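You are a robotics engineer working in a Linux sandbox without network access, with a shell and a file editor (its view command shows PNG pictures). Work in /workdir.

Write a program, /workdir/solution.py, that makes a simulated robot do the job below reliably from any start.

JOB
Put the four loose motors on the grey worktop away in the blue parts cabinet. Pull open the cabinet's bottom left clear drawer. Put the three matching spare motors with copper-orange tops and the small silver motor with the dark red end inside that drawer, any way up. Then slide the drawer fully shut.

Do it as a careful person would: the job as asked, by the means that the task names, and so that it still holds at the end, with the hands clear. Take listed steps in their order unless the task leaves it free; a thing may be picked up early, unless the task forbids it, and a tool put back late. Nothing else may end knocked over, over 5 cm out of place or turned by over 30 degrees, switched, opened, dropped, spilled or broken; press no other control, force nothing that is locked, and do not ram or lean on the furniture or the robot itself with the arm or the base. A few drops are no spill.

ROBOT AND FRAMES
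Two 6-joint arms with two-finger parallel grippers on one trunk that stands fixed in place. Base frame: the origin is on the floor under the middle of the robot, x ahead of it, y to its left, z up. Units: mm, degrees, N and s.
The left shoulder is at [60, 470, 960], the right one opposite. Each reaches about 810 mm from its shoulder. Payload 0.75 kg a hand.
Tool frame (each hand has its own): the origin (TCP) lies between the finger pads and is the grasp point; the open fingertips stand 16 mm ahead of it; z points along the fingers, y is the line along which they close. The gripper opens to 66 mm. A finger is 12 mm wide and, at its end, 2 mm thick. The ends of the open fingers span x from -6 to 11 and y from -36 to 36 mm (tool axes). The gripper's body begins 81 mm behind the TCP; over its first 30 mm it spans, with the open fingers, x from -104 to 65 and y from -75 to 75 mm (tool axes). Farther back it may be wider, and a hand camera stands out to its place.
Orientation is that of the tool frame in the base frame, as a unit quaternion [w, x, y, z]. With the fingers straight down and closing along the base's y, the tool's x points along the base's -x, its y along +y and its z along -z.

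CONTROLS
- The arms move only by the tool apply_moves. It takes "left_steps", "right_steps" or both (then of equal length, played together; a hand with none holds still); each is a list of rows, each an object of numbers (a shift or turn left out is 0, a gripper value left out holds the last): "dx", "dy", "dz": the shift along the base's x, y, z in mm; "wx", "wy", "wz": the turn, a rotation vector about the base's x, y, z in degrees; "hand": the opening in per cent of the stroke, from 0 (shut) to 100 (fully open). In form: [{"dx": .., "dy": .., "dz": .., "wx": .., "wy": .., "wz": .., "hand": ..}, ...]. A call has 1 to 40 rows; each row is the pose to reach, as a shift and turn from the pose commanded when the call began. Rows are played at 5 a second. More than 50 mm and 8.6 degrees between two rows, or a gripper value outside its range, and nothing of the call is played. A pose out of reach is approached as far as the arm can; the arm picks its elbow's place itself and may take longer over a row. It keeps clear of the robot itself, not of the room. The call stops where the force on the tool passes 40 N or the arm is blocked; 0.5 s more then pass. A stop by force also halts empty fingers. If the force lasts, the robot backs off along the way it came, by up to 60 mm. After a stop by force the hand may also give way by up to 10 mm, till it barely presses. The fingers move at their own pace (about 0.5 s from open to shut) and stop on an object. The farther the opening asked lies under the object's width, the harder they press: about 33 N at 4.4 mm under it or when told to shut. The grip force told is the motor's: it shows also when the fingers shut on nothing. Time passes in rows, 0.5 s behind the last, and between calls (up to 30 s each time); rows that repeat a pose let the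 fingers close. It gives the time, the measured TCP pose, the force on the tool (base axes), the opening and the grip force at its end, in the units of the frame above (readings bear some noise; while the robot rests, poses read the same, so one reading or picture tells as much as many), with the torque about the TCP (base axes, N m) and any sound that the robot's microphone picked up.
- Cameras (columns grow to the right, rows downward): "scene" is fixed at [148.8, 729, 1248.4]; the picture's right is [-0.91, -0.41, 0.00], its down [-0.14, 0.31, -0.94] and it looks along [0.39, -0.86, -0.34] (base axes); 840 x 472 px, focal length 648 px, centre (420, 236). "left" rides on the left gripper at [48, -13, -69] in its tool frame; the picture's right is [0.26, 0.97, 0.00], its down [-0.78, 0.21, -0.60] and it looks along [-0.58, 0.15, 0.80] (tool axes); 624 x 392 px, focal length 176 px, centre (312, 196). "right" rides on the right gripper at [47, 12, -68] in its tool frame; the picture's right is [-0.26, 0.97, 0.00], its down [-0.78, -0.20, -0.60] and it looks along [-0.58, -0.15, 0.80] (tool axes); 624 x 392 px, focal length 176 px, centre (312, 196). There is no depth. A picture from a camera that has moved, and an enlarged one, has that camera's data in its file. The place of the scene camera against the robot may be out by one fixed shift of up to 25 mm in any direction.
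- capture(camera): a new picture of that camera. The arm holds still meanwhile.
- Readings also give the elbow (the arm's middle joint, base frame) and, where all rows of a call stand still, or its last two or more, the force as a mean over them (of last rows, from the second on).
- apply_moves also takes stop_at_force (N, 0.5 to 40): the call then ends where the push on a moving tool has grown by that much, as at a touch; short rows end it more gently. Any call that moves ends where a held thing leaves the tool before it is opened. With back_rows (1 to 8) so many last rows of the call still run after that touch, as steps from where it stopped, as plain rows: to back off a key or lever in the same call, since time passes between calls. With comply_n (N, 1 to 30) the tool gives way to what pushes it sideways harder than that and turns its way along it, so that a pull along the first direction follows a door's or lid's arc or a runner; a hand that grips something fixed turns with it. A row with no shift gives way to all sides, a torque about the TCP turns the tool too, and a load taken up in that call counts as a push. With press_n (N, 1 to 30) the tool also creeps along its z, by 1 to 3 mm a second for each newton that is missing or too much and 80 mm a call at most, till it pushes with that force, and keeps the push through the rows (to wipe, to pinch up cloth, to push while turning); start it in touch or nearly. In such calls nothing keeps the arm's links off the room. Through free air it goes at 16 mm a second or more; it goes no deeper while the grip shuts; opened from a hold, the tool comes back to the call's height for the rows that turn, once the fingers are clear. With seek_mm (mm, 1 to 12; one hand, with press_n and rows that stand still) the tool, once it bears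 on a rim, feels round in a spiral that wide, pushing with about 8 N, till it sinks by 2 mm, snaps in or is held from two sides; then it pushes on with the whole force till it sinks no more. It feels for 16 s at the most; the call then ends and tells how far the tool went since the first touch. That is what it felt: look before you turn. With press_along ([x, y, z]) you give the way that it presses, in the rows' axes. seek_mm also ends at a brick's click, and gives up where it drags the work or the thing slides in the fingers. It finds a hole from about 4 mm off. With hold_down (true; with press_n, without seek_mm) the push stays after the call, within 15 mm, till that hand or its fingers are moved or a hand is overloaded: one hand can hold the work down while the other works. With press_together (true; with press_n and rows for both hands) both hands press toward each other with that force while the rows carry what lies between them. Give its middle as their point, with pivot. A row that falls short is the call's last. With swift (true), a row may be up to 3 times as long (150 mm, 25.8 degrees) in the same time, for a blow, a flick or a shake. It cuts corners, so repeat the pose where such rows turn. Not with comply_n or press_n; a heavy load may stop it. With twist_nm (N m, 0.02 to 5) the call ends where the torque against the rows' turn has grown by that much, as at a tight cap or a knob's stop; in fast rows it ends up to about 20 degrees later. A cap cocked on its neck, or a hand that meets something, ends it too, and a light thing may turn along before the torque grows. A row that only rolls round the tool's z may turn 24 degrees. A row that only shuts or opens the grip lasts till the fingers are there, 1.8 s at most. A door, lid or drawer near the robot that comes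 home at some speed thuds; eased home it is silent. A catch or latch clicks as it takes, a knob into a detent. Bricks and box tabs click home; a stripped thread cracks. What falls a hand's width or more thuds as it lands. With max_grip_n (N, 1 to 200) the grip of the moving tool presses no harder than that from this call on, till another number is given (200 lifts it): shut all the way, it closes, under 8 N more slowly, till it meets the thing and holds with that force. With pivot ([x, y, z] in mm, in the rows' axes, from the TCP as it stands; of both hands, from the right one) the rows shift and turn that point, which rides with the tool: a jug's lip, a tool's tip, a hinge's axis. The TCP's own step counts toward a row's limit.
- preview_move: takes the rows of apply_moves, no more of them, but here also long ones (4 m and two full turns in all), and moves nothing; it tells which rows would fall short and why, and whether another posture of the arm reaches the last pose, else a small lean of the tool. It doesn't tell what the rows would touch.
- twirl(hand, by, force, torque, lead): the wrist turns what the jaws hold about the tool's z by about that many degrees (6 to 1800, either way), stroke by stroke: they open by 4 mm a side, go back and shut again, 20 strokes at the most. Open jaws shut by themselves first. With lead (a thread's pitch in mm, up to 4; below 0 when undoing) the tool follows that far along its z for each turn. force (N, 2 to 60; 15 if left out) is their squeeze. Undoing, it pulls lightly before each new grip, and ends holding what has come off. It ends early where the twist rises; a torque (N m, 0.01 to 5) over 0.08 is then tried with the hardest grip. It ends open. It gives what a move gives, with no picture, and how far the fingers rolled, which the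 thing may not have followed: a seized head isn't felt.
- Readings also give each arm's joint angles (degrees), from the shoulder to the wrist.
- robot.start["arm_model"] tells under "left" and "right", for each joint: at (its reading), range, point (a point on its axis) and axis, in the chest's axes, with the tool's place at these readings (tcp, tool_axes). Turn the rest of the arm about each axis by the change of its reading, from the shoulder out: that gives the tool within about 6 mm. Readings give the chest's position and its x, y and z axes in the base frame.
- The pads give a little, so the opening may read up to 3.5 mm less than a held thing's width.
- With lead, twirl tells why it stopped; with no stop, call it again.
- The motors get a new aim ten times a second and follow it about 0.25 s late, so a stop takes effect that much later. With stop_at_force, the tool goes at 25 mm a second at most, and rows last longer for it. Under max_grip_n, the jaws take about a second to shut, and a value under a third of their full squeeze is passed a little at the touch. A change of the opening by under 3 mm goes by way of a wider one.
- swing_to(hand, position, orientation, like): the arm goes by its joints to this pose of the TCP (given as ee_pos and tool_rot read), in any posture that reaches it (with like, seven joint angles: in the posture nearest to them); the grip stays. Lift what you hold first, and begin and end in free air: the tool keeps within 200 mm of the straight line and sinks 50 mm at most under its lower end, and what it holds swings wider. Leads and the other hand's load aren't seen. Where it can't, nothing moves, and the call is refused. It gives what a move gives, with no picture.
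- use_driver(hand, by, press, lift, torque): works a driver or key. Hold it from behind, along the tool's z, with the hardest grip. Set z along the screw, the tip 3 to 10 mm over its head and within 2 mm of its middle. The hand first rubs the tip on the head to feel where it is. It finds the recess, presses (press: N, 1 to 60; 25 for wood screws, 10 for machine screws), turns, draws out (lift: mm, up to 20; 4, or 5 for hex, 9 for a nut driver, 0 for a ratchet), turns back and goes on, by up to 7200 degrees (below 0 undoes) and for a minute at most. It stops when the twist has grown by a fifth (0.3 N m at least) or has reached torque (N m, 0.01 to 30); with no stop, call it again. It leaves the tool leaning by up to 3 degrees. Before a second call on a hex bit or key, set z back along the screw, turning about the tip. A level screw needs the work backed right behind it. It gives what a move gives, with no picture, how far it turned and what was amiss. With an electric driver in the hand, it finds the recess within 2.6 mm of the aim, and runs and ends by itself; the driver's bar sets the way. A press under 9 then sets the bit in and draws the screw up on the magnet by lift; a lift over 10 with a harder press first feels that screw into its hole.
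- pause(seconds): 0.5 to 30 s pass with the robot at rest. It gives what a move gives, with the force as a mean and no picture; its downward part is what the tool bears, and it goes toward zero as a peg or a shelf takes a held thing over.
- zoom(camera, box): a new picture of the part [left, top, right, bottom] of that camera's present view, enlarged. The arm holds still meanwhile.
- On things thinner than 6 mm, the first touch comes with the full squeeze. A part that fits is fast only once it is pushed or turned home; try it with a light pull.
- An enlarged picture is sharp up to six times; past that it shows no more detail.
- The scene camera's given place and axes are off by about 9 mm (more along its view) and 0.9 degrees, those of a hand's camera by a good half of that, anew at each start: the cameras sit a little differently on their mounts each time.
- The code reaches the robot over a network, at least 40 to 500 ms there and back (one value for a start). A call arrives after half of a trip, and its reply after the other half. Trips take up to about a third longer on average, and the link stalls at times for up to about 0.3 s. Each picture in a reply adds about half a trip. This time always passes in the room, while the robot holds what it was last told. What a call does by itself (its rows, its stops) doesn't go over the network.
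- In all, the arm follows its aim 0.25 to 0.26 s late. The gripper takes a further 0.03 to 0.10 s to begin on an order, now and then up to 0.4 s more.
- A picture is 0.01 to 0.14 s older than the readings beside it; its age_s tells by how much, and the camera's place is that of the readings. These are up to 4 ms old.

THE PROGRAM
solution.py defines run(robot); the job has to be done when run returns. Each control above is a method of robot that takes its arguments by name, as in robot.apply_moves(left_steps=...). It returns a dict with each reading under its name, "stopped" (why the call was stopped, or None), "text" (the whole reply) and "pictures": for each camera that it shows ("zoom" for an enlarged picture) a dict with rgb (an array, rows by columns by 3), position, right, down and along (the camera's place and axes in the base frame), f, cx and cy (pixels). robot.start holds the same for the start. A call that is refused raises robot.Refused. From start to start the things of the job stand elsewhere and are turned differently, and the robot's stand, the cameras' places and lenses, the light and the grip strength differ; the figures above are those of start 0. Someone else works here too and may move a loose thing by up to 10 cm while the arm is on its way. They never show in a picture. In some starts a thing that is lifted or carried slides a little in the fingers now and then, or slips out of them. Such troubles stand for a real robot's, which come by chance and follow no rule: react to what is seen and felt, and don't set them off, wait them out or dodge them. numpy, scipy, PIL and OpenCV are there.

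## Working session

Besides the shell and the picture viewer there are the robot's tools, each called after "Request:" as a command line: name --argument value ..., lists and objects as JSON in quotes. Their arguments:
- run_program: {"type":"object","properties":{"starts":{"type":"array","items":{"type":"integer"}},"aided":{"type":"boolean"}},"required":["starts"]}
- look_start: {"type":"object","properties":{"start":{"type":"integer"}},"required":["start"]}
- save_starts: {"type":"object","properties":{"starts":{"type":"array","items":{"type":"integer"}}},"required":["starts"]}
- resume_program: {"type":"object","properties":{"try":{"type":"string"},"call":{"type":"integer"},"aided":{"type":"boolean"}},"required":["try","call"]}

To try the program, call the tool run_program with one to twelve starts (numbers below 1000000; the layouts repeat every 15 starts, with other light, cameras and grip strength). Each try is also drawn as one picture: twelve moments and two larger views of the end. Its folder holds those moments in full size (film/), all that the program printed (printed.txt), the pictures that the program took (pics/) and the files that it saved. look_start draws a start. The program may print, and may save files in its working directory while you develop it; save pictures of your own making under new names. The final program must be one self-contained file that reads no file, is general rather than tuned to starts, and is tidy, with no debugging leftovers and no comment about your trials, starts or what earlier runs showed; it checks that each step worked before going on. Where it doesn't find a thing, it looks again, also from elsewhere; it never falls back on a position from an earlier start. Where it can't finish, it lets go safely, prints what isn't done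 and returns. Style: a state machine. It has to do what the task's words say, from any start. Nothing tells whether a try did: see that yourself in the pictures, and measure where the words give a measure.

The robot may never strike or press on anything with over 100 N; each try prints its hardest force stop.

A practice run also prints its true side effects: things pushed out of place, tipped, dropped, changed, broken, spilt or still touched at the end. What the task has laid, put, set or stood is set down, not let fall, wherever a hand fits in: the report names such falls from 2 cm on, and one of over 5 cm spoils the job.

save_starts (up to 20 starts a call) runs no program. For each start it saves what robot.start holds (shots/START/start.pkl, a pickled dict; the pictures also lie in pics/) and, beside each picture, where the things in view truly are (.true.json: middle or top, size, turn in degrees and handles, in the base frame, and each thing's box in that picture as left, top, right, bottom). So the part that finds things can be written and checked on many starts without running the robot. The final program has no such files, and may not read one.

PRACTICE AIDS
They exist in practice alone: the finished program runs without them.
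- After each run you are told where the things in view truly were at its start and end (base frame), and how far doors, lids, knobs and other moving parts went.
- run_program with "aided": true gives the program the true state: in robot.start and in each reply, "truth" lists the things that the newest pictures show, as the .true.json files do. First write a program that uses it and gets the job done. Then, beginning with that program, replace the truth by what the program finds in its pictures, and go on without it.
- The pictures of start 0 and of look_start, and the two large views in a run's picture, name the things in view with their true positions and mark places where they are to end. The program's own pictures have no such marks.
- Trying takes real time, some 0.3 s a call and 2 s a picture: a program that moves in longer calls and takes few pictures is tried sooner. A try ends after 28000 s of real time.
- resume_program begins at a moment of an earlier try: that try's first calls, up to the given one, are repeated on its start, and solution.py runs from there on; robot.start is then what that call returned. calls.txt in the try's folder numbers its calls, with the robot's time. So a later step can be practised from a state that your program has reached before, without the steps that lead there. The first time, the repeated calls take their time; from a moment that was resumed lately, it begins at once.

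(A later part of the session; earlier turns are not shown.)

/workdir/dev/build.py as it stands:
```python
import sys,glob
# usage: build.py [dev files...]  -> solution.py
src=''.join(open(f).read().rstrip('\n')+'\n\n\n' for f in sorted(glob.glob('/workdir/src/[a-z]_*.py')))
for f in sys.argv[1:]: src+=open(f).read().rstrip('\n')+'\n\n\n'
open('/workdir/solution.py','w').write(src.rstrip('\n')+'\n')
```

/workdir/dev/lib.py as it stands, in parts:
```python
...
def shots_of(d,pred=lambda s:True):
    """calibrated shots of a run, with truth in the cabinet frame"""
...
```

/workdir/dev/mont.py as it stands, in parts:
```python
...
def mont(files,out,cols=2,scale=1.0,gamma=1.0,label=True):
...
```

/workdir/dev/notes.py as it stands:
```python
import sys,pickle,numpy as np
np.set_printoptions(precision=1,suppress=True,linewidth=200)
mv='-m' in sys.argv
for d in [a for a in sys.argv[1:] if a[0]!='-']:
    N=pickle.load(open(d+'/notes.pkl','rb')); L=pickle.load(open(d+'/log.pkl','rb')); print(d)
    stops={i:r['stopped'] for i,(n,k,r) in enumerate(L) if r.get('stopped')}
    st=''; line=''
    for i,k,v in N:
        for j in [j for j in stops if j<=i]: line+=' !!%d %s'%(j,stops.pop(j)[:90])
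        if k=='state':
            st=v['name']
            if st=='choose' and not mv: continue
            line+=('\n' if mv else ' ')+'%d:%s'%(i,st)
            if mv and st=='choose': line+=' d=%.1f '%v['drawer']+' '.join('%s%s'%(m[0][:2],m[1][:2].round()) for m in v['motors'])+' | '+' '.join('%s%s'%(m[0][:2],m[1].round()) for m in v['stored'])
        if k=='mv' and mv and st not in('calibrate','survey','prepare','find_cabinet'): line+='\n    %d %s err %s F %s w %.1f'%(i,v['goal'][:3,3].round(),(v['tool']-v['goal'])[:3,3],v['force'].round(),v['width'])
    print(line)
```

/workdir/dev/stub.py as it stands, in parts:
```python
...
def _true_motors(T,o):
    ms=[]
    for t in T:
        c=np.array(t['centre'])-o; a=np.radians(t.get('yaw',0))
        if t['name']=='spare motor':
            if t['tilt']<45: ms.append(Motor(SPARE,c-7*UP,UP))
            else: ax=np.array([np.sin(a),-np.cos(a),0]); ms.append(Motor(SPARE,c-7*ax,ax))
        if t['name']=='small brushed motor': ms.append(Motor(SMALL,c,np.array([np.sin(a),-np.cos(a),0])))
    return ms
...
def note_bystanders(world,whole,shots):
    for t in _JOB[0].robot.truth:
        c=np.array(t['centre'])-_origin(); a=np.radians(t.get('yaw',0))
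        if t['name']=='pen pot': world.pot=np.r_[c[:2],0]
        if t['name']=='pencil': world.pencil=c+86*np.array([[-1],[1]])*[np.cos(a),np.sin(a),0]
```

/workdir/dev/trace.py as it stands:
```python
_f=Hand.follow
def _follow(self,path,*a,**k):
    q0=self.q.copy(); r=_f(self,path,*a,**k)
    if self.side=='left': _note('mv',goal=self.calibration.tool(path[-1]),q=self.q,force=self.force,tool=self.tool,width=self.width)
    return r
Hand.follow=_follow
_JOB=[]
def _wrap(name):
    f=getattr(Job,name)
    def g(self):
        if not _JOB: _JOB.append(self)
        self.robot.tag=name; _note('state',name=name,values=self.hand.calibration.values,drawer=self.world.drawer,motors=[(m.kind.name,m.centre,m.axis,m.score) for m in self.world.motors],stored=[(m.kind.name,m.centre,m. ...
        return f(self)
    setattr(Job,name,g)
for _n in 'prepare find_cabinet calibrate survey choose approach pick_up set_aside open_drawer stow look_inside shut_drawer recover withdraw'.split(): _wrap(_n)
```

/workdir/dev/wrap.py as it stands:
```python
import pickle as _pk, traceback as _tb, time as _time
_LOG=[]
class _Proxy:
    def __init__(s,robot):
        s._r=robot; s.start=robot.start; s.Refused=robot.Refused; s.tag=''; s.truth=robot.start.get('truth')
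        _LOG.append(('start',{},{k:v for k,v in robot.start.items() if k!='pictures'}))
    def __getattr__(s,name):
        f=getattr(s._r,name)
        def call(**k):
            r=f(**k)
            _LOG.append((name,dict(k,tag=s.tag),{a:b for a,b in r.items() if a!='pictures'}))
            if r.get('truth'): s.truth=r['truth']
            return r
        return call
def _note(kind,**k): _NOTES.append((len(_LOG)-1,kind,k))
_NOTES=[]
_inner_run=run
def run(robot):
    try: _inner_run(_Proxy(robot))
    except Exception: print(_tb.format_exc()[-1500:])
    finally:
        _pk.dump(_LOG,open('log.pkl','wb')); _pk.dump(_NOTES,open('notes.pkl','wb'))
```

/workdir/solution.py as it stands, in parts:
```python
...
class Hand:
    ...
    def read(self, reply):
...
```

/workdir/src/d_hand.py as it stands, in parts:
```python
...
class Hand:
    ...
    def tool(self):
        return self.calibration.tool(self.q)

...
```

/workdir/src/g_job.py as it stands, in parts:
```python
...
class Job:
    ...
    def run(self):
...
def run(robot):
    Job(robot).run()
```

```bash
cd /workdir; cat src/g_job.py
```

```text
# ---------------------------------------------------------------- the job

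def view(position, heading, tilt, roll=0):
    return pose(position, aim(heading, tilt, roll))


# In the base frame, for the time before the cabinet is found.
PARKING = view([250, -380, 1060], 20, 0)
FIRST_VIEWS = [view([350, 145, 1057], -15, 55), view([320, 60, 1090], -10, 50), view([320, 240, 1090], -10, 50)]

# In the cabinet frame.
CALIBRATION_VIEWS = [view([-260, -90, 240], -20, 20), view([-150, -130, 170], -20, 25, -60),
                     view([-158, 0, 140], 0, 55), view([-208, -80, 170], -20, 25, 45),
                     view([-170, -60, 170], -15, 45, 110), view([-140, -40, 160], -5, 55, 180),
                     view([-110, -20, 150], 0, 35, 180)]
SURVEY_VIEWS = [view([-285, -110, 270], -5, -2), view([-270, -110, 270], -5, 22), view([-230, 30, 240], 0, 16),
                view([-210, -150, 200], -15, 15), view([-310, -30, 190], -20, 0), view([-290, -210, 200], -30, 10)]
FRONT_VIEWS = [view([-185, 0, 165], 0, 22), view([-200, -30, 190], 0, 25)]
INSIDE_VIEW = view([-100, 0, 150], 0, 19, 180)
ABOVE_DRAWER = 128.0
HANDLE_AXES = aim(0, 55)
HANDLE_GRIP = np.array([-19.0, 0, TAB_Z + 6])
REST = view([-260, -40, 260], -10, 15)

WORKTOP = grid(np.arange(*WORKTOP_X, 20), np.arange(*WORKTOP_Y, 20), [12])


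class Job:
    """The state machine: each state does one step, checks it and returns the next state."""

    MOST_STEPS, MOST_TROUBLES = 160, 14

    def __init__(self, robot):
        self.robot = robot
        self.hand, self.other = Hand(robot, "left"), Hand(robot, "right")
        self.world = World()
        self.stowed = []  # the kinds of the motors that were put in the drawer
        self.stored = []  # the motors as last seen in the drawer
        self.failed = []  # grasps that did not hold
        self.target = self.grasp = self.held = None
        self.aside = False
        self.searched = False  # the worktop was searched after the last motor left it

    def run(self):
        state, troubles = self.prepare, []
        for _ in range(self.MOST_STEPS):
            try:
                state = state()
            except (Trouble, self.robot.Refused) as trouble:
                troubles.append(trouble)
                print("Trouble:", trouble)
                lost = not self.hand.calibration.sightings or state == self.withdraw
                state = None if lost else self.withdraw if len(troubles) > self.MOST_TROUBLES else self.recover
            if state is None:
                break
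        self.report()

    # ------------------------------------------------------------ helpers

    def missing(self, kind):
        return kind.count - self.stowed.count(kind)

    def reachable(self, views):
        return [tool for tool in views if np.isfinite(strain(self.hand, tool))]

    def travel(self, goal):
        """Take the hand, with what it holds, to goal through free air."""
        path = plan_travel(self.hand, self.world, goal, self.held)
        if path is None:
            raise Trouble("there is no free way for the hand")
        if not self.hand.follow(path, 35 if self.held is None else 24):
            raise Trouble("the hand was stopped on its way")

    def move(self, goal, pace, **options):
        if not self.hand.go(goal, pace, **options):
            raise Trouble("the hand was stopped")

    def holding(self):
        return self.hand.opening == 0 and self.hand.width > 12

    def check_hold(self):
        if not self.holding():
            raise Trouble("the motor slipped out of the fingers")

    def look_at(self, motor):
        """The motor as a close look shows it, or None; its neighbours are noted afresh."""
        whole = self.hand.look()
        around = motor.centre + grid((-32, 32), (-32, 32), [0])
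        shot = (enlarge(self.hand, whole, around, 3.0, 1) + [whole])[0]
        seen = [other for other in find_motors(shot, 0) if not self.world.in_drawer(other)]
        match = min((other for other in seen if other.kind is motor.kind),
                    key=lambda other: norm(other.centre - motor.centre), default=None)
        if match is not None:
            self.world.motors = merged(seen, self.world.without(motor).motors)
        return match

    def read_drawer(self):
        self.hand.grip(STROKE)
        for tool in self.reachable(FRONT_VIEWS):
            self.travel(tool)
            out = measure_drawer(self.hand)
            if out is not None:
                self.world.drawer = out
                return out
        raise Trouble("the drawer's label is not to be seen")

    # ------------------------------------------------------------ states

    def prepare(self):
        """Take the right hand out of the way and open the left one."""
        for hand in (self.other, self.hand):
            hand.go(moved(hand.tool, max(270 - hand.tool[2, 3], 0) * UP), 35)
        self.other.go(np.linalg.inv(self.other.calibration.cabinet()) @ PARKING, 35)
        self.hand.grip(STROKE)
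        self.hand.anchor()
        return self.find_cabinet

    def find_cabinet(self):
        hand = self.hand
        for tool in FIRST_VIEWS:
            hand.follow(np.linspace(hand.q, hand.chain.solve(tool), 16), 35)
            if sight_cabinet(hand, hand.look()):
                return self.calibrate
        raise Trouble("the cabinet is not to be seen")

    def calibrate(self):
        for tool in self.reachable(CALIBRATION_VIEWS):
            self.travel(tool)
            sight_cabinet(self.hand, self.hand.look())
        if self.hand.calibration.doubt(self.hand.q) > 2.5:
            raise Trouble("too few labels were seen to know where the hand is")
        return self.survey

    def survey(self):
        """Find what is on the worktop, from more places as long as a motor is missing."""
        hand, world = self.hand, self.world
        hand.grip(STROKE)
        motors = ()
        for count, tool in enumerate(self.reachable(SURVEY_VIEWS)):
            if count >= 2 and all(sum(m.kind is kind for m in motors) >= self.missing(kind) for kind in KINDS):
                break
            self.travel(tool)
            whole = hand.look()
            shots = enlarge(hand, whole, WORKTOP, 1.4, 2)
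            note_bystanders(world, whole, shots)
            for shot in shots or [whole]:
                motors = merged([m for m in find_motors(shot, 0) if not world.in_drawer(m)], motors)
        world.motors = likeliest(motors)
        self.searched = True
        return self.choose

    def choose(self):
        """Decide what comes next: to move a motor aside, to open, to fetch a motor or to shut."""
        world = self.world
        is_open = world.drawer > TRAVEL - 8
        if not world.motors:
            return self.survey if not self.searched else self.shut_drawer if world.drawer > 1 else self.withdraw
        motors, self.aside = world.motors, not is_open
        if not is_open:
            motors = [motor for motor in motors if hindered(self.hand, world, motor)]
        plans = [(motor, *plan_grasp(self.hand, world, motor, stow_joints(self.hand), self.failed))
                 for motor in motors]
        plans = [plan for plan in plans if plan[1] is not None]
        if plans:
            self.target, self.grasp, _ = min(plans, key=lambda plan: plan[2])
            return self.approach
        if not is_open:
            return self.open_drawer
        if any(hindered(self.hand, world, motor) for motor in world.motors):
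            return self.shut_drawer
        raise Trouble("no motor can be reached")

    def approach(self):
        """Bring the open fingers round the chosen motor, looking again on the way."""
        hand = self.hand
        self.travel(backed(self.grasp, STAND_OFF))
        for distance in (28, 0):
            motor = self.look_at(self.target)
            if motor is None:
                return self.survey
            self.target = motor
            if norm(apply(self.grasp, PAD)[:2] - motor.centre[:2]) > 12:
                return self.choose
            grasp = plan_grasp(hand, self.world, motor, hand.q, self.failed, self.grasp)[0]
            if grasp is None:
                self.move(backed(self.grasp, STAND_OFF), 12)
                return self.choose
            self.grasp = grasp
            hand.grip(jaws_for(grasp, motor))
            self.move(backed(grasp, distance), 10, within=2.0)
        return self.pick_up

    def pick_up(self):
        hand, motor = self.hand, self.target
        self.held = motor.seen_from(np.linalg.inv(hand.tool))
        self.held.centre[1] = 0
        self.grasp, self.searched = hand.tool, False
        self.world = self.world.without(motor)
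        self.failed.append(self.grasp)
        hand.grip(0)
        self.check_hold()
        self.move(moved(hand.tool, 50 * UP), 12)
        self.check_hold()
        self.failed.pop()
        return self.set_aside if self.aside or hand.width > 2 * SPARE.radius + 1.5 else self.stow

    def set_aside(self):
        """Set the held motor down on a free part of the worktop."""
        hand = self.hand
        spot = plan_aside(hand, self.world, self.held, self.grasp)
        if spot is None:
            spot = self.grasp
        self.travel(moved(spot, 50 * UP))
        self.move(moved(spot, 6 * UP), 12, within=2.0)
        self.move(spot, 4, touching=True)
        motor, self.held = self.held.seen_from(hand.tool), None
        hand.grip(hand.width + 12)
        self.move(backed(hand.tool, STAND_OFF), 12)
        self.world.motors += (motor,)
        return self.choose

    def open_drawer(self):
        """Pinch the handle by its sides and pull it out along the runner."""
        hand, world = self.hand, self.world
        hand.grip(STROKE)
        handle = pose(HANDLE_GRIP - [world.drawer, 0, 0], HANDLE_AXES)
        self.travel(moved(handle, [-45, 0, 15]))
        sight_cabinet(hand, hand.look(), LABELS[1:])
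        self.move(moved(handle, [-20, 0, 0]), 10, within=1.5)
        self.move(handle, 6, within=1.5)
        pinched = abs(hand.grip(0) - 2 * TAB_HALF) < 4
        if pinched:
            hand.go(pose(HANDLE_GRIP - [TRAVEL + 2.5, 0, 0], HANDLE_AXES), 9, touching=True)
            world.drawer = float(np.clip(HANDLE_GRIP[0] - hand.tool[0, 3], 0, TRAVEL))
        hand.grip(STROKE)
        self.move(moved(hand.tool, [-35, 0, 20]), 10)
        if self.read_drawer() < TRAVEL - 8:
            raise Trouble("the drawer did not come out")
        return self.choose

    def stow(self):
        """Carry the held motor to the drawer and set it down inside."""
        hand = self.hand
        more = sum(self.missing(kind) for kind in KINDS) > 1
        plan = plan_stow(hand, self.world, self.held, self.stored, more)
        if plan is None:
            raise Trouble("the hand does not fit into the drawer")
        first, last = plan
        above = moved(first, [min(-60 - first[0, 3], 0), 0, ABOVE_DRAWER - first[2, 3]])
        self.travel(above)
        self.move(moved(first, (DRAWER_RIM - first[2, 3]) * UP), 10, within=1.2)
        self.move(first, 7, touching=True)
        if last is not first:
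            self.move(last, 5, touching=True)
        self.check_hold()
        self.stowed.append(self.held.kind)
        self.held = None
        hand.grip(2 * SPARE.radius + 2.5)
        self.move(moved(last, (DRAWER_RIM - last[2, 3]) * UP), 9, touching=True)
        self.move(above, 14)
        return self.look_inside

    def look_inside(self):
        """See where the motors stand in the drawer."""
        hand = self.hand
        hand.grip(STROKE)
        self.travel(INSIDE_VIEW)
        whole = hand.look()
        floor = grid(np.linspace(*DRAWER_INSIDE, 5) - self.world.drawer, (-30, 30), [25])
        shot = (enlarge(hand, whole, floor, 1.8, 1) + [whole])[0]
        self.stored = [motor for motor in find_motors(shot, DRAWER_FLOOR) if self.world.in_drawer(motor)]
        return self.choose

    def shut_drawer(self):
        """Ease the drawer home with the closed fingertips."""
        hand, world = self.hand, self.world
        self.read_drawer()
        hand.grip(0)
        tips = (hand_points(0) @ HANDLE_AXES.T)[:, 0].max()
        home = pose([-tips, 0, LABEL_Z + 8], HANDLE_AXES)
        self.travel(moved(home, [-world.drawer - 20, 0, 0]))
        hand.go(moved(home, [-min(world.drawer, 12), 0, 0]), 9, touching=True)
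        hand.go(moved(home, [4, 0, 0]), 2.5, touching=True)
        world.drawer = 0.0
        self.move(moved(home, [-45, 0, 15]), 12, touching=True)
        if self.read_drawer() > 1:
            raise Trouble("the drawer is not fully shut")
        return self.choose

    def recover(self):
        """After trouble: get the hand clear, then set down what it holds or look at everything anew."""
        hand = self.hand
        if self.held is not None and not self.holding():
            self.held = None
        if self.held is None and hand.tool[2, 3] > DRAWER_RIM:
            hand.grip(STROKE)
        rising = moved(hand.tool, [-5, 0, max(ABOVE_DRAWER - hand.tool[2, 3], 0)])
        hand.go(rising, 10, touching=True)
        if self.held is not None:
            return self.set_aside
        if len(hand.calibration.sightings) < 4:
            return self.calibrate
        self.read_drawer()
        self.searched, self.world.motors = False, ()
        return self.look_inside if self.world.drawer > TRAVEL - 8 else self.survey

    def withdraw(self):
        self.hand.grip(STROKE)
        self.travel(REST)

    def report(self):
        left = [f"{self.missing(kind)} {kind.name}(s) not put in the drawer" for kind in KINDS
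                if self.missing(kind) > 0]
        if self.world.drawer > 1:
            left.append("the drawer is not shut")
        print("Not done: " + "; ".join(left) if left else "Done: four motors in the drawer, the drawer shut.")


def run(robot):
    Job(robot).run()
```

```bash
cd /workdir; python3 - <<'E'
import re
s=open('dev/stub.py').read()
s=s.replace("    for t in T:\n        c=np","    for t in T:\n        if 'centre' not in t: continue\n        c=np").replace("    for t in _JOB[0].robot.truth:\n        c=np","    for t in _JOB[0].robot.truth:\n        if 'centre' not in t: continue\n        c=np")
open('dev/stub.py','w').write(s)
E
cat dev/stub.py; cat dev/cam.py; python3 dev/build.py dev/trace.py dev/stub.py dev/wrap.py; python3 -c "import ast;ast.parse(open('solution.py').read())"; df -h /workdir | tail -1; du -sh runs
```

```text
def _origin():
    t=[t for t in _JOB[0].robot.start['truth'] if t['name']=='bottom left parts cabinet drawer'][0]
    return np.array(t['centre'])-[75,0,40]
def _true_motors(T,o):
    ms=[]
    for t in T:
        if 'centre' not in t: continue
        c=np.array(t['centre'])-o; a=np.radians(t.get('yaw',0))
        if t['name']=='spare motor':
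            if t['tilt']<45: ms.append(Motor(SPARE,c-7*UP,UP))
            else: ax=np.array([np.sin(a),-np.cos(a),0]); ms.append(Motor(SPARE,c-7*ax,ax))
        if t['name']=='small brushed motor': ms.append(Motor(SMALL,c,np.array([np.sin(a),-np.cos(a),0])))
    return ms
def find_motors(shot,floor):
    return [m for m in _true_motors(_JOB[0].robot.truth,_origin()) if shot.shows(m.centre[None])[0]]
def note_bystanders(world,whole,shots):
    for t in _JOB[0].robot.truth:
        if 'centre' not in t: continue
        c=np.array(t['centre'])-_origin(); a=np.radians(t.get('yaw',0))
        if t['name']=='pen pot': world.pot=np.r_[c[:2],0]
        if t['name']=='pencil': world.pencil=c+86*np.array([[-1],[1]])*[np.cos(a),np.sin(a),0]
import json, cv2, numpy as np, glob, pickle
def load(f):
    p=json.load(open(f[:-4]+'.json')); p={k:(np.array(v) if isinstance(v,list) else v) for k,v in p.items()}
    p['rgb']=cv2.imread(f)[...,::-1].copy(); return p
def proj(p,X):
    d=np.array(X,float)-p['position']; z=d@p['along']
    return np.stack([p['cx']+p['f']*(d@p['right'])/z, p['cy']+p['f']*(d@p['down'])/z],-1)
def rect(p,o,ex,ey,w,h,s):
    a,b=np.meshgrid(np.arange(int(w*s))/s,np.arange(int(h*s))/s)
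    X=np.array(o)+a[...,None]*np.array(ex)+b[...,None]*np.array(ey)
    uv=(proj(p,X)-0.5).astype(np.float32)
    return cv2.remap(p['rgb'],uv[...,0],uv[...,1],cv2.INTER_CUBIC)
def run_log(d):
    L=pickle.load(open(d+'/log.pkl','rb'))
    fs=[f for f in sorted(glob.glob(d+'/pics/*.png')) if not f.split('/')[-1].startswith('000')]
    out=[];last=L[0][2]
    for n,k,r in L[1:]:
        if 'clock' in r: last=r
        if n in('capture','zoom'): out.append(dict(file=fs[len(out)],k=k,r=last,truth=r.get('truth'),kind=n))
    return L,out
/dev/vda        252G  1.5G   80G   2% /
46M	runs
```

Request:
run_program --starts '[13]' --aided true

```text
start 13: the program ran to its end; ended at 311 s after 228 calls; force stops 1, the hardest at 40 N; side effects: none; picture: runs/009_start13/film.png
truly, at the start (base frame, mm): bottom left parts cabinet drawer middle [715.0, 205.0, 820.0], slid to 0.0 (shut 0.0, open 125.0); spare motor middle [411.0, 242.0, 799.0], turned -49.0 degrees; spare motor middle [369.0, 82.0, 799.0], turned -124.0 degrees; spare motor middle [429.0, 123.0, 799.0], turned -135.0 degrees; small brushed motor middle [504.0, 68.0, 792.0], turned -90.0 degrees; pen pot middle [420.0, -120.0, 829.0], turned -90.0 degrees; kitchen scale tare button middle [268.0, 414.0, 769.0], slid to -0.0 (shut 0.0, open 2.0); pencil middle [550.0, 43.0, 784.0], turned -78.0 degrees; top left parts cabinet drawer middle [715.0, 205.0, 1015.0], slid to 0.0 (shut 0.0, open 125.0); kitchen scale middle [350.0, 475.0, 759.0], turned -86.0 degrees; top second parts cabinet drawer middle [715.0, 108.0, 1015.0], slid to 0.0 (shut 0.0, open 125.0); middle left parts cabinet drawer middle [715.0, 205.0, 917.0], slid to 0.0 (shut 0.0, open 125.0); top third parts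 cabinet drawer middle [715.0, 11.0, 1015.0], slid to 0.0 (shut 0.0, open 125.0); top right parts cabinet drawer middle [715.0, -86.0, 1015.0], slid to 0.0 (shut 0.0, open 125.0)
truly, at the end (base frame, mm): bottom left parts cabinet drawer middle [714.0, 205.0, 820.0], slid to 0.8 (shut 0.0, open 125.0); spare motor middle [676.0, 205.0, 812.0], turned -45.0 degrees; spare motor middle [735.0, 205.0, 812.0], turned -104.0 degrees; spare motor middle [762.0, 208.0, 812.0], turned -107.0 degrees; small brushed motor middle [708.0, 209.0, 803.0], turned -90.0 degrees; pencil middle [550.0, 43.0, 784.0], turned -78.0 degrees; top left parts cabinet drawer middle [715.0, 205.0, 1015.0], slid to 0.0 (shut 0.0, open 125.0); top second parts cabinet drawer middle [715.0, 108.0, 1015.0], slid to 0.0 (shut 0.0, open 125.0); middle left parts cabinet drawer middle [710.0, 205.0, 917.0], slid to 5.3 (shut 0.0, open 125.0); middle second parts cabinet drawer middle [715.0, 108.0, 917.0], slid to 0.0 (shut 0.0, open 125.0); pen pot middle [420.0, -120.0, 829.0], turned -90.0 degrees; top third parts cabinet drawer middle [715.0, 11.0, 1015.0], slid to 0.0 (shut 0.0, open 125.0); middle third parts cabinet drawer middle [715.0, 11.0, 917.0], slid to 0.0 (shut 0.0, open 125.0); small servo middle [697.0, 106.0, 806.0], turned -80.0 degrees; bottom second parts cabinet drawer middle [715.0, 108.0, 820.0], slid to 0.0 (shut 0.0, open 125.0); top drawer middle [511.0, 60.0, 668.0], slid to 0.0 (shut 0.0, open 365.0)
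truly, parts that move: bottom left parts cabinet drawer slides from 0 (shut) to 125 (open) mm: 0 at the start, 0 to 124.8 on the way, 0.8 at the end; kitchen scale tare button slides from 0 (shut) to 2 (open) mm: -0 at the start, -0 to -0 on the way, -0 at the end; top left parts cabinet drawer slides from 0 (shut) to 125 (open) mm: 0 at the start, 0 to 0 on the way, 0 at the end; top second parts cabinet drawer slides from 0 (shut) to 125 (open) mm: 0 at the start, 0 to 0 on the way, 0 at the end; middle left parts cabinet drawer slides from 0 (shut) to 125 (open) mm: 0 at the start, 0 to 5.7 on the way, 5.3 at the end; top third parts cabinet drawer slides from 0 (shut) to 125 (open) mm: 0 at the start, 0 to 0 on the way, 0 at the end; top right parts cabinet drawer slides from 0 (shut) to 125 (open) mm: 0 at the start, 0 to 0 on the way, 0 at the end; middle second parts cabinet drawer slides from 0 (shut) to 125 (open) mm: 0 at the start, 0 to 0 on the way, 0 at the end
Trouble: the hand was stopped
Done: four motors in the drawer, the drawer shut.
```

```bash
cd /workdir; python3 dev/notes.py -m runs/009_start13 | cut -c1-220
```

```text
runs/009_start13

0:prepare
5:find_cabinet
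9:calibrate
37:survey
58:choose d=0.0 sp[-229.   37.] sp[-211.  -82.] sp[-271. -123.] sm[-136. -137.] | 
58:open_drawer
    60 [-64.  -0.  78.] err [-0.3  0.2  0.2] F [ 1. -2.  5.] w 66.1
    63 [-39.  -0.  63.] err [-0.4 -0.4 -0.1] F [-14.   8.   6.] w 66.1
    64 [-19.  -0.  63.] err [-0.4 -0.5 -0.9] F [-14.   7.   6.] w 66.1
    66 [-147.   -0.   63.] err [ 2.5  0.9 -0.9] F [ 20. -14. -12.] w 55.3
    68 [-182.    1.   82.] err [ 0.1 -0.2 -0.4] F [10. -8. -9.] w 65.9
    70 [-185.    0.  165.] err [ 0.5 -0.1 -0.3] F [  0.  -1. -10.] w 65.9
74:choose d=124.9 sp[-229.   37.] sp[-211.  -82.] sp[-271. -123.] sm[-136. -137.] | 
74:approach
    75 [-237.  -72.   87.] err [ 0.3 -0.2  1.2] F [ 2. -1.  6.] w 65.9
    79 [-225.  -77.   48.] err [0.8 0.5 0. ] F [-10.   9.   3.] w 40.1
    83 [-216.  -80.   21.] err [-0.6  0.5 -0.4] F [-10.   9.   5.] w 40.1
83:pick_up
    85 [-216.  -80.   71.] err [-0.3  1.2 -3.6] F [ 0.  1. -9.] w 26.3
85:stow
    86 [-60.   0. 128.] err [-3.4  1.9 -6.5] F [-14.   8.   1.] w 26.3
    87 [-48.   0.  94.] err [-0.9  0.4 -1.8] F [-19.  10.   0.] w 26.3
    88 [-48.   0.  94.] err [ 0.1 -0.1 -1.2] F [12. -7. -3.] w 26.3
    89 [-48.   0.  94.] err [ 0.1 -0.  -0.9] F [ 8. -5. -4.] w 26.3
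    90 [-48.   0.  39.] err [ 0.6 -0.7 -0.3] F [ 4. -2.  5.] w 26.3
    91 [-48.   0.  39.] err [-1.6  0.9 -2. ] F [14. -8. -5.] w 26.3
    93 [-48.   0.  94.] err [ 0.4  0.2 -3.7] F [11. -6. -7.] w 30.4
    94 [-60.   0. 128.] err [-0.1 -0.1 -4.5] F [ 20. -10.  -4.] w 30.4
94:look_inside
    96 [-100.    0.  150.] err [ 0.8 -0.8 -1.7] F [ 20. -12.  -0.] w 66.0
98:choose d=124.9 sp[-229.   37.] sp[-271. -123.] sm[-136. -137.] | sp[-44.   1.  25.]
98:approach
    99 [-296. -110.   87.] err [ 0.7 -0.9  1.8] F [ 11. -13.  -4.] w 66.0
    103 [-284. -116.   48.] err [-0.6 -0.9  1. ] F [-8. 11.  3.] w 40.1
    107 [-276. -121.   21.] err [ 0.2 -1.2  1.1] F [-9. 10.  5.] w 40.1
107:pick_up
    109 [-275. -122.   72.] err [1.2 0.3 0.1] F [ -1.   0. -10.] w 26.3
109:stow
    110 [-80.   0. 128.] err [-1.2  1.2 -4.1] F [-9.  4.  2.] w 26.3
    111 [-80.   0.  94.] err [ 0.3 -0.  -0.3] F [ 2. -1.  6.] w 26.3
    112 [-80.   0.  39.] err [-0.6 -0.2 -0.4] F [ 3. -2.  6.] w 26.3
    113 [-46.   0.  37.] err [ 0.5 -1.  -0.7] F [-11.   6.   4.] w 26.3
    115 [-46.   0.  94.] err [-10.1   3.1 -35. ] F [  0.  -0. -25.] w 30.0 !!116 stopped in row 4 (left hand): the force on the tool passed its limit at 40 N (the readings
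    117 [-80.   0. 128.] err [ 14.8   2.8 -63.4] F [-6.  2.  4.] w 30.3
117:recover
    118 [-70.   3. 128.] err [-0.3  1.  -2.9] F [ 1. -0. -8.] w 30.3
    120 [-185.    0.  165.] err [-0.1 -0.3  2.1] F [ 15. -11.  -1.] w 66.0
124:look_inside
    126 [-100.    0.  150.] err [-0.1  0.3  0.6] F [-18.   9.  -3.] w 66.0
128:choose d=124.0  | sp[-42.   0.  25.] sp[-14.   3.  25.]
128:survey
149:choose d=124.0 sp[-229.   37.] sm[-136. -137.] | sp[-42.   0.  25.] sp[-14.   3.  25.]
149:approach
    150 [-164. -137.   87.] err [-1.4  0.1 -0.5] F [-13.  16.   2.] w 66.0
    154 [-150. -137.   48.] err [-0.4 -0.6  0.3] F [-12.  12.   3.] w 37.0
    158 [-141. -137.   21.] err [-1.1 -0.1  0. ] F [-15.  14.   3.] w 37.0
158:pick_up
    160 [-141. -138.   71.] err [ 0.5  0.8 -5.8] F [ 6. -6. -9.] w 22.7
160:stow
    161 [-86.   0. 128.] err [-0.2  0.2 -1.4] F [-2.  0.  4.] w 22.7
    162 [-86.   0.  94.] err [ 0.3  1.4 -1. ] F [ 3. -3.  5.] w 22.7
    163 [-86.   0.  94.] err [ 0.3  0.8 -2.6] F [-12.   5.   1.] w 22.7
    164 [-86.   0.  94.] err [-0.5  0.5 -2.3] F [ 4. -1. -6.] w 22.7
    165 [-86.   0.  94.] err [-0.2  0.1 -3.3] F [ 28. -15.  -2.] w 22.7
    166 [-86.   0.  41.] err [-0.8 -0.2 -2.1] F [0. 1. 4.] w 22.7
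    167 [-58.   0.  37.] err [-1.6  0.3 -2.5] F [ 24. -12.  -6.] w 22.7
    169 [-58.   0.  94.] err [-0.6 -0.5 -2.3] F [-1.  0. -9.] w 30.4
    170 [-86.   0. 128.] err [-0.4  0.4 -1.7] F [-25.  12.  -3.] w 30.4
170:look_inside
    172 [-100.    0.  150.] err [-0.7  0.2  1.2] F [ 21. -11.   0.] w 65.3
174:choose d=124.0 sp[-229.   37.] | sp[-28.   0.  25.] sp[-1.  3. 25.] sm[-56.   4.  23.]
174:approach
    175 [-257.   39.   87.] err [ 0.3 -1.2  6.5] F [ 11. -10.  -4.] w 65.3
    179 [-243.   38.   48.] err [ 0.4 -0.9  2.4] F [-10.   6.   4.] w 39.3
    180 [-243.   38.   48.] err [ 1.  -0.8  0.8] F [-2.  0.  4.] w 39.3
    184 [-234.   37.   21.] err [ 0.6 -1.   1.2] F [-10.   6.   6.] w 39.3
184:pick_up
    186 [-233.   36.   72.] err [1.  0.3 1.4] F [  0.   0. -11.] w 25.5
186:stow
    187 [-86.   0. 128.] err [-0.   1.  -3.2] F [-25.  11.  -4.] w 25.5
    188 [-86.   0.  94.] err [-0.4  0.8 -3.5] F [ 4. -2.  6.] w 25.5
    189 [-86.   0.  94.] err [-0.2 -0.6 -1.5] F [ 5. -2. -6.] w 25.5
    190 [-86.   0.  94.] err [-0.1 -0.7 -1.2] F [18. -9. -2.] w 25.5
    191 [-86.   0.  94.] err [-0.1  0.7 -4.4] F [ 26. -14.  -2.] w 25.5
    192 [-86.   0.  48.] err [ 0.   0.4 -1. ] F [ 4. -1.  5.] w 25.5
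    193 [-86.   0.  48.] err [-0.2  0.2 -2. ] F [-21.  13.  -0.] w 25.5
    195 [-86.   0.  94.] err [-0.7 -0.7 -2.8] F [-1.  1. -8.] w 30.3
    196 [-86.   0. 128.] err [ 0.3  0.3 -2.8] F [ 1. -1. -7.] w 30.3
196:look_inside
    198 [-100.    0.  150.] err [-0.1 -0.8  1.4] F [ 21. -12.   0.] w 66.1
200:choose d=124.0  | sp[-88.   0.  25.] sp[-29.   0.  25.] sp[-2.  3. 25.] sm[-56.   4.  23.]
200:survey
209:choose d=124.0  | sp[-88.   0.  25.] sp[-29.   0.  25.] sp[-2.  3. 25.] sm[-56.   4.  23.]
209:shut_drawer
    211 [-185.    0.  165.] err [-0.1 -0.8 -0.4] F [ 2. -3.  6.] w 66.1
    217 [-159.   -0.   85.] err [0.7 0.2 1.2] F [ 2. -2.  6.] w 0.2
    218 [-28.  -0.  85.] err [-0.9 -0.3 -1.5] F [-15.   7.   4.] w 0.2
    219 [-12.  -0.  85.] err [-1.4 -0.8 -2.3] F [-18.  10.   7.] w 0.2
    220 [-61.  -0. 100.] err [-0.4 -0.2 -2.2] F [16. -9. -8.] w 0.2
    222 [-185.   -0.  165.] err [-0.7 -0.2  1.7] F [ 1. -2. -9.] w 65.6
226:choose d=0.4  | sp[-88.   0.  25.] sp[-29.   0.  25.] sp[-2.  3. 25.] sm[-56.   4.  23.]
226:withdraw
    228 [-260.  -40.  260.] err [-0.6  1.8  1.6] F [ 1. -0. -8.] w 65.6
```

View /workdir/runs/009_start13/film.png

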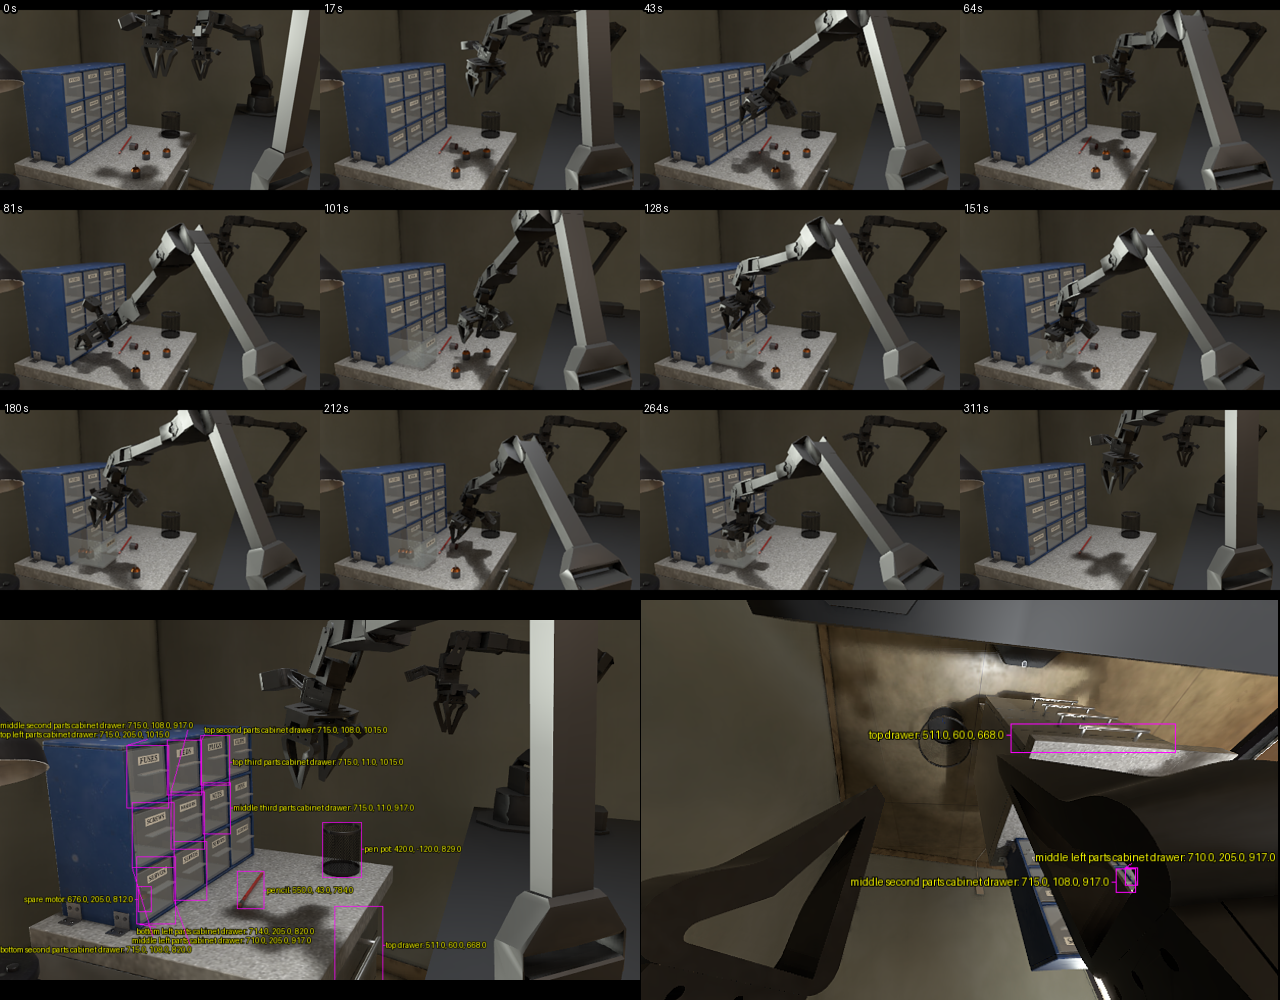

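```bash
cd /workdir; cat > dev/t5.py <<'E'
from lib import *
d=sys.argv[1]
S=shots_of(d,lambda s:s['k']['tag'] in('approach','look_inside'))
for s in S: print(s.file.split('/')[-1],s.tag,s.kind,s.rgb.shape,round(s.f),s.tool[:3,3])
fs=[s.file for s in S if s.kind=='zoom']
import subprocess; subprocess.run(['python3','dev/mont.py','dev/m.png','3','0.8','0.8']+fs[:12])
E
python3 dev/t5.py runs/009_start13; cat dev/mont.py
```

```text
092_left.png approach capture (392, 624, 3) 176 [-236.6  -72.5   88.1]
093_zoom.png approach zoom (392, 624, 3) 507 [-236.6  -72.5   88.1]
096_left.png approach capture (392, 624, 3) 176 [-223.2  -76.4   47.1]
097_zoom.png approach zoom (392, 624, 3) 383 [-223.2  -76.4   47.1]
117_left.png look_inside capture (392, 624, 3) 176 [-98.5  -1.1 147.8]
118_zoom.png look_inside zoom (392, 624, 3) 419 [-98.5  -1.1 147.8]
120_left.png approach capture (392, 624, 3) 176 [-294.6 -110.6   88.6]
121_zoom.png approach zoom (392, 624, 3) 511 [-294.6 -110.6   88.6]
125_left.png approach capture (392, 624, 3) 176 [-283.8 -116.9   48. ]
126_zoom.png approach zoom (392, 624, 3) 389 [-283.8 -116.9   48. ]
152_left.png look_inside capture (392, 624, 3) 176 [-99.8   0.2 150.3]
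153_zoom.png look_inside zoom (392, 624, 3) 426 [-99.8   0.2 150.3]
179_left.png approach capture (392, 624, 3) 176 [-165.2 -136.9   86.6]
180_zoom.png approach zoom (392, 624, 3) 507 [-165.2 -136.9   86.6]
183_left.png approach capture (392, 624, 3) 176 [-150.6 -137.6   47.6]
184_zoom.png approach zoom (392, 624, 3) 389 [-150.6 -137.6   47.6]
204_left.png look_inside capture (392, 624, 3) 176 [-100.3    0.1  150.9]
205_zoom.png look_inside zoom (392, 624, 3) 426 [-100.3    0.1  150.9]
207_left.png approach capture (392, 624, 3) 176 [-256.3   37.8   93.8]
208_zoom.png approach zoom (392, 624, 3) 525 [-256.3   37.8   93.8]
212_left.png approach capture (392, 624, 3) 176 [-242.    37.3   48.3]
213_zoom.png approach zoom (392, 624, 3) 388 [-242.    37.3   48.3]
232_left.png look_inside capture (392, 624, 3) 176 [-99.8  -1.  151.1]
233_zoom.png look_inside zoom (392, 624, 3) 426 [-99.8  -1.  151.1]
import sys, cv2, numpy as np
def mont(files,out,cols=2,scale=1.0,gamma=1.0,label=True):
    ims=[cv2.imread(f) if isinstance(f,str) else f for f in files]
    h=max(i.shape[0] for i in ims); w=max(i.shape[1] for i in ims)
    rows=(len(ims)+cols-1)//cols
    M=np.zeros((rows*h,cols*w,3),np.uint8)
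    for k,i in enumerate(ims):
        i=(255*(i/255.)**gamma).astype(np.uint8).copy()
        if label and isinstance(files[k],str): cv2.putText(i,files[k].split('/')[-1][:-4],(3,14),0,0.5,(0,255,255),1)
        M[k//cols*h:k//cols*h+i.shape[0],k%cols*w:k%cols*w+i.shape[1]]=i
    if scale!=1: M=cv2.resize(M,None,fx=scale,fy=scale,interpolation=cv2.INTER_AREA if scale<1 else cv2.INTER_CUBIC)
    cv2.imwrite(out,M)
if __name__=='__main__':
    mont(sys.argv[5:],sys.argv[1],int(sys.argv[2]),float(sys.argv[3]),float(sys.argv[4]))
```

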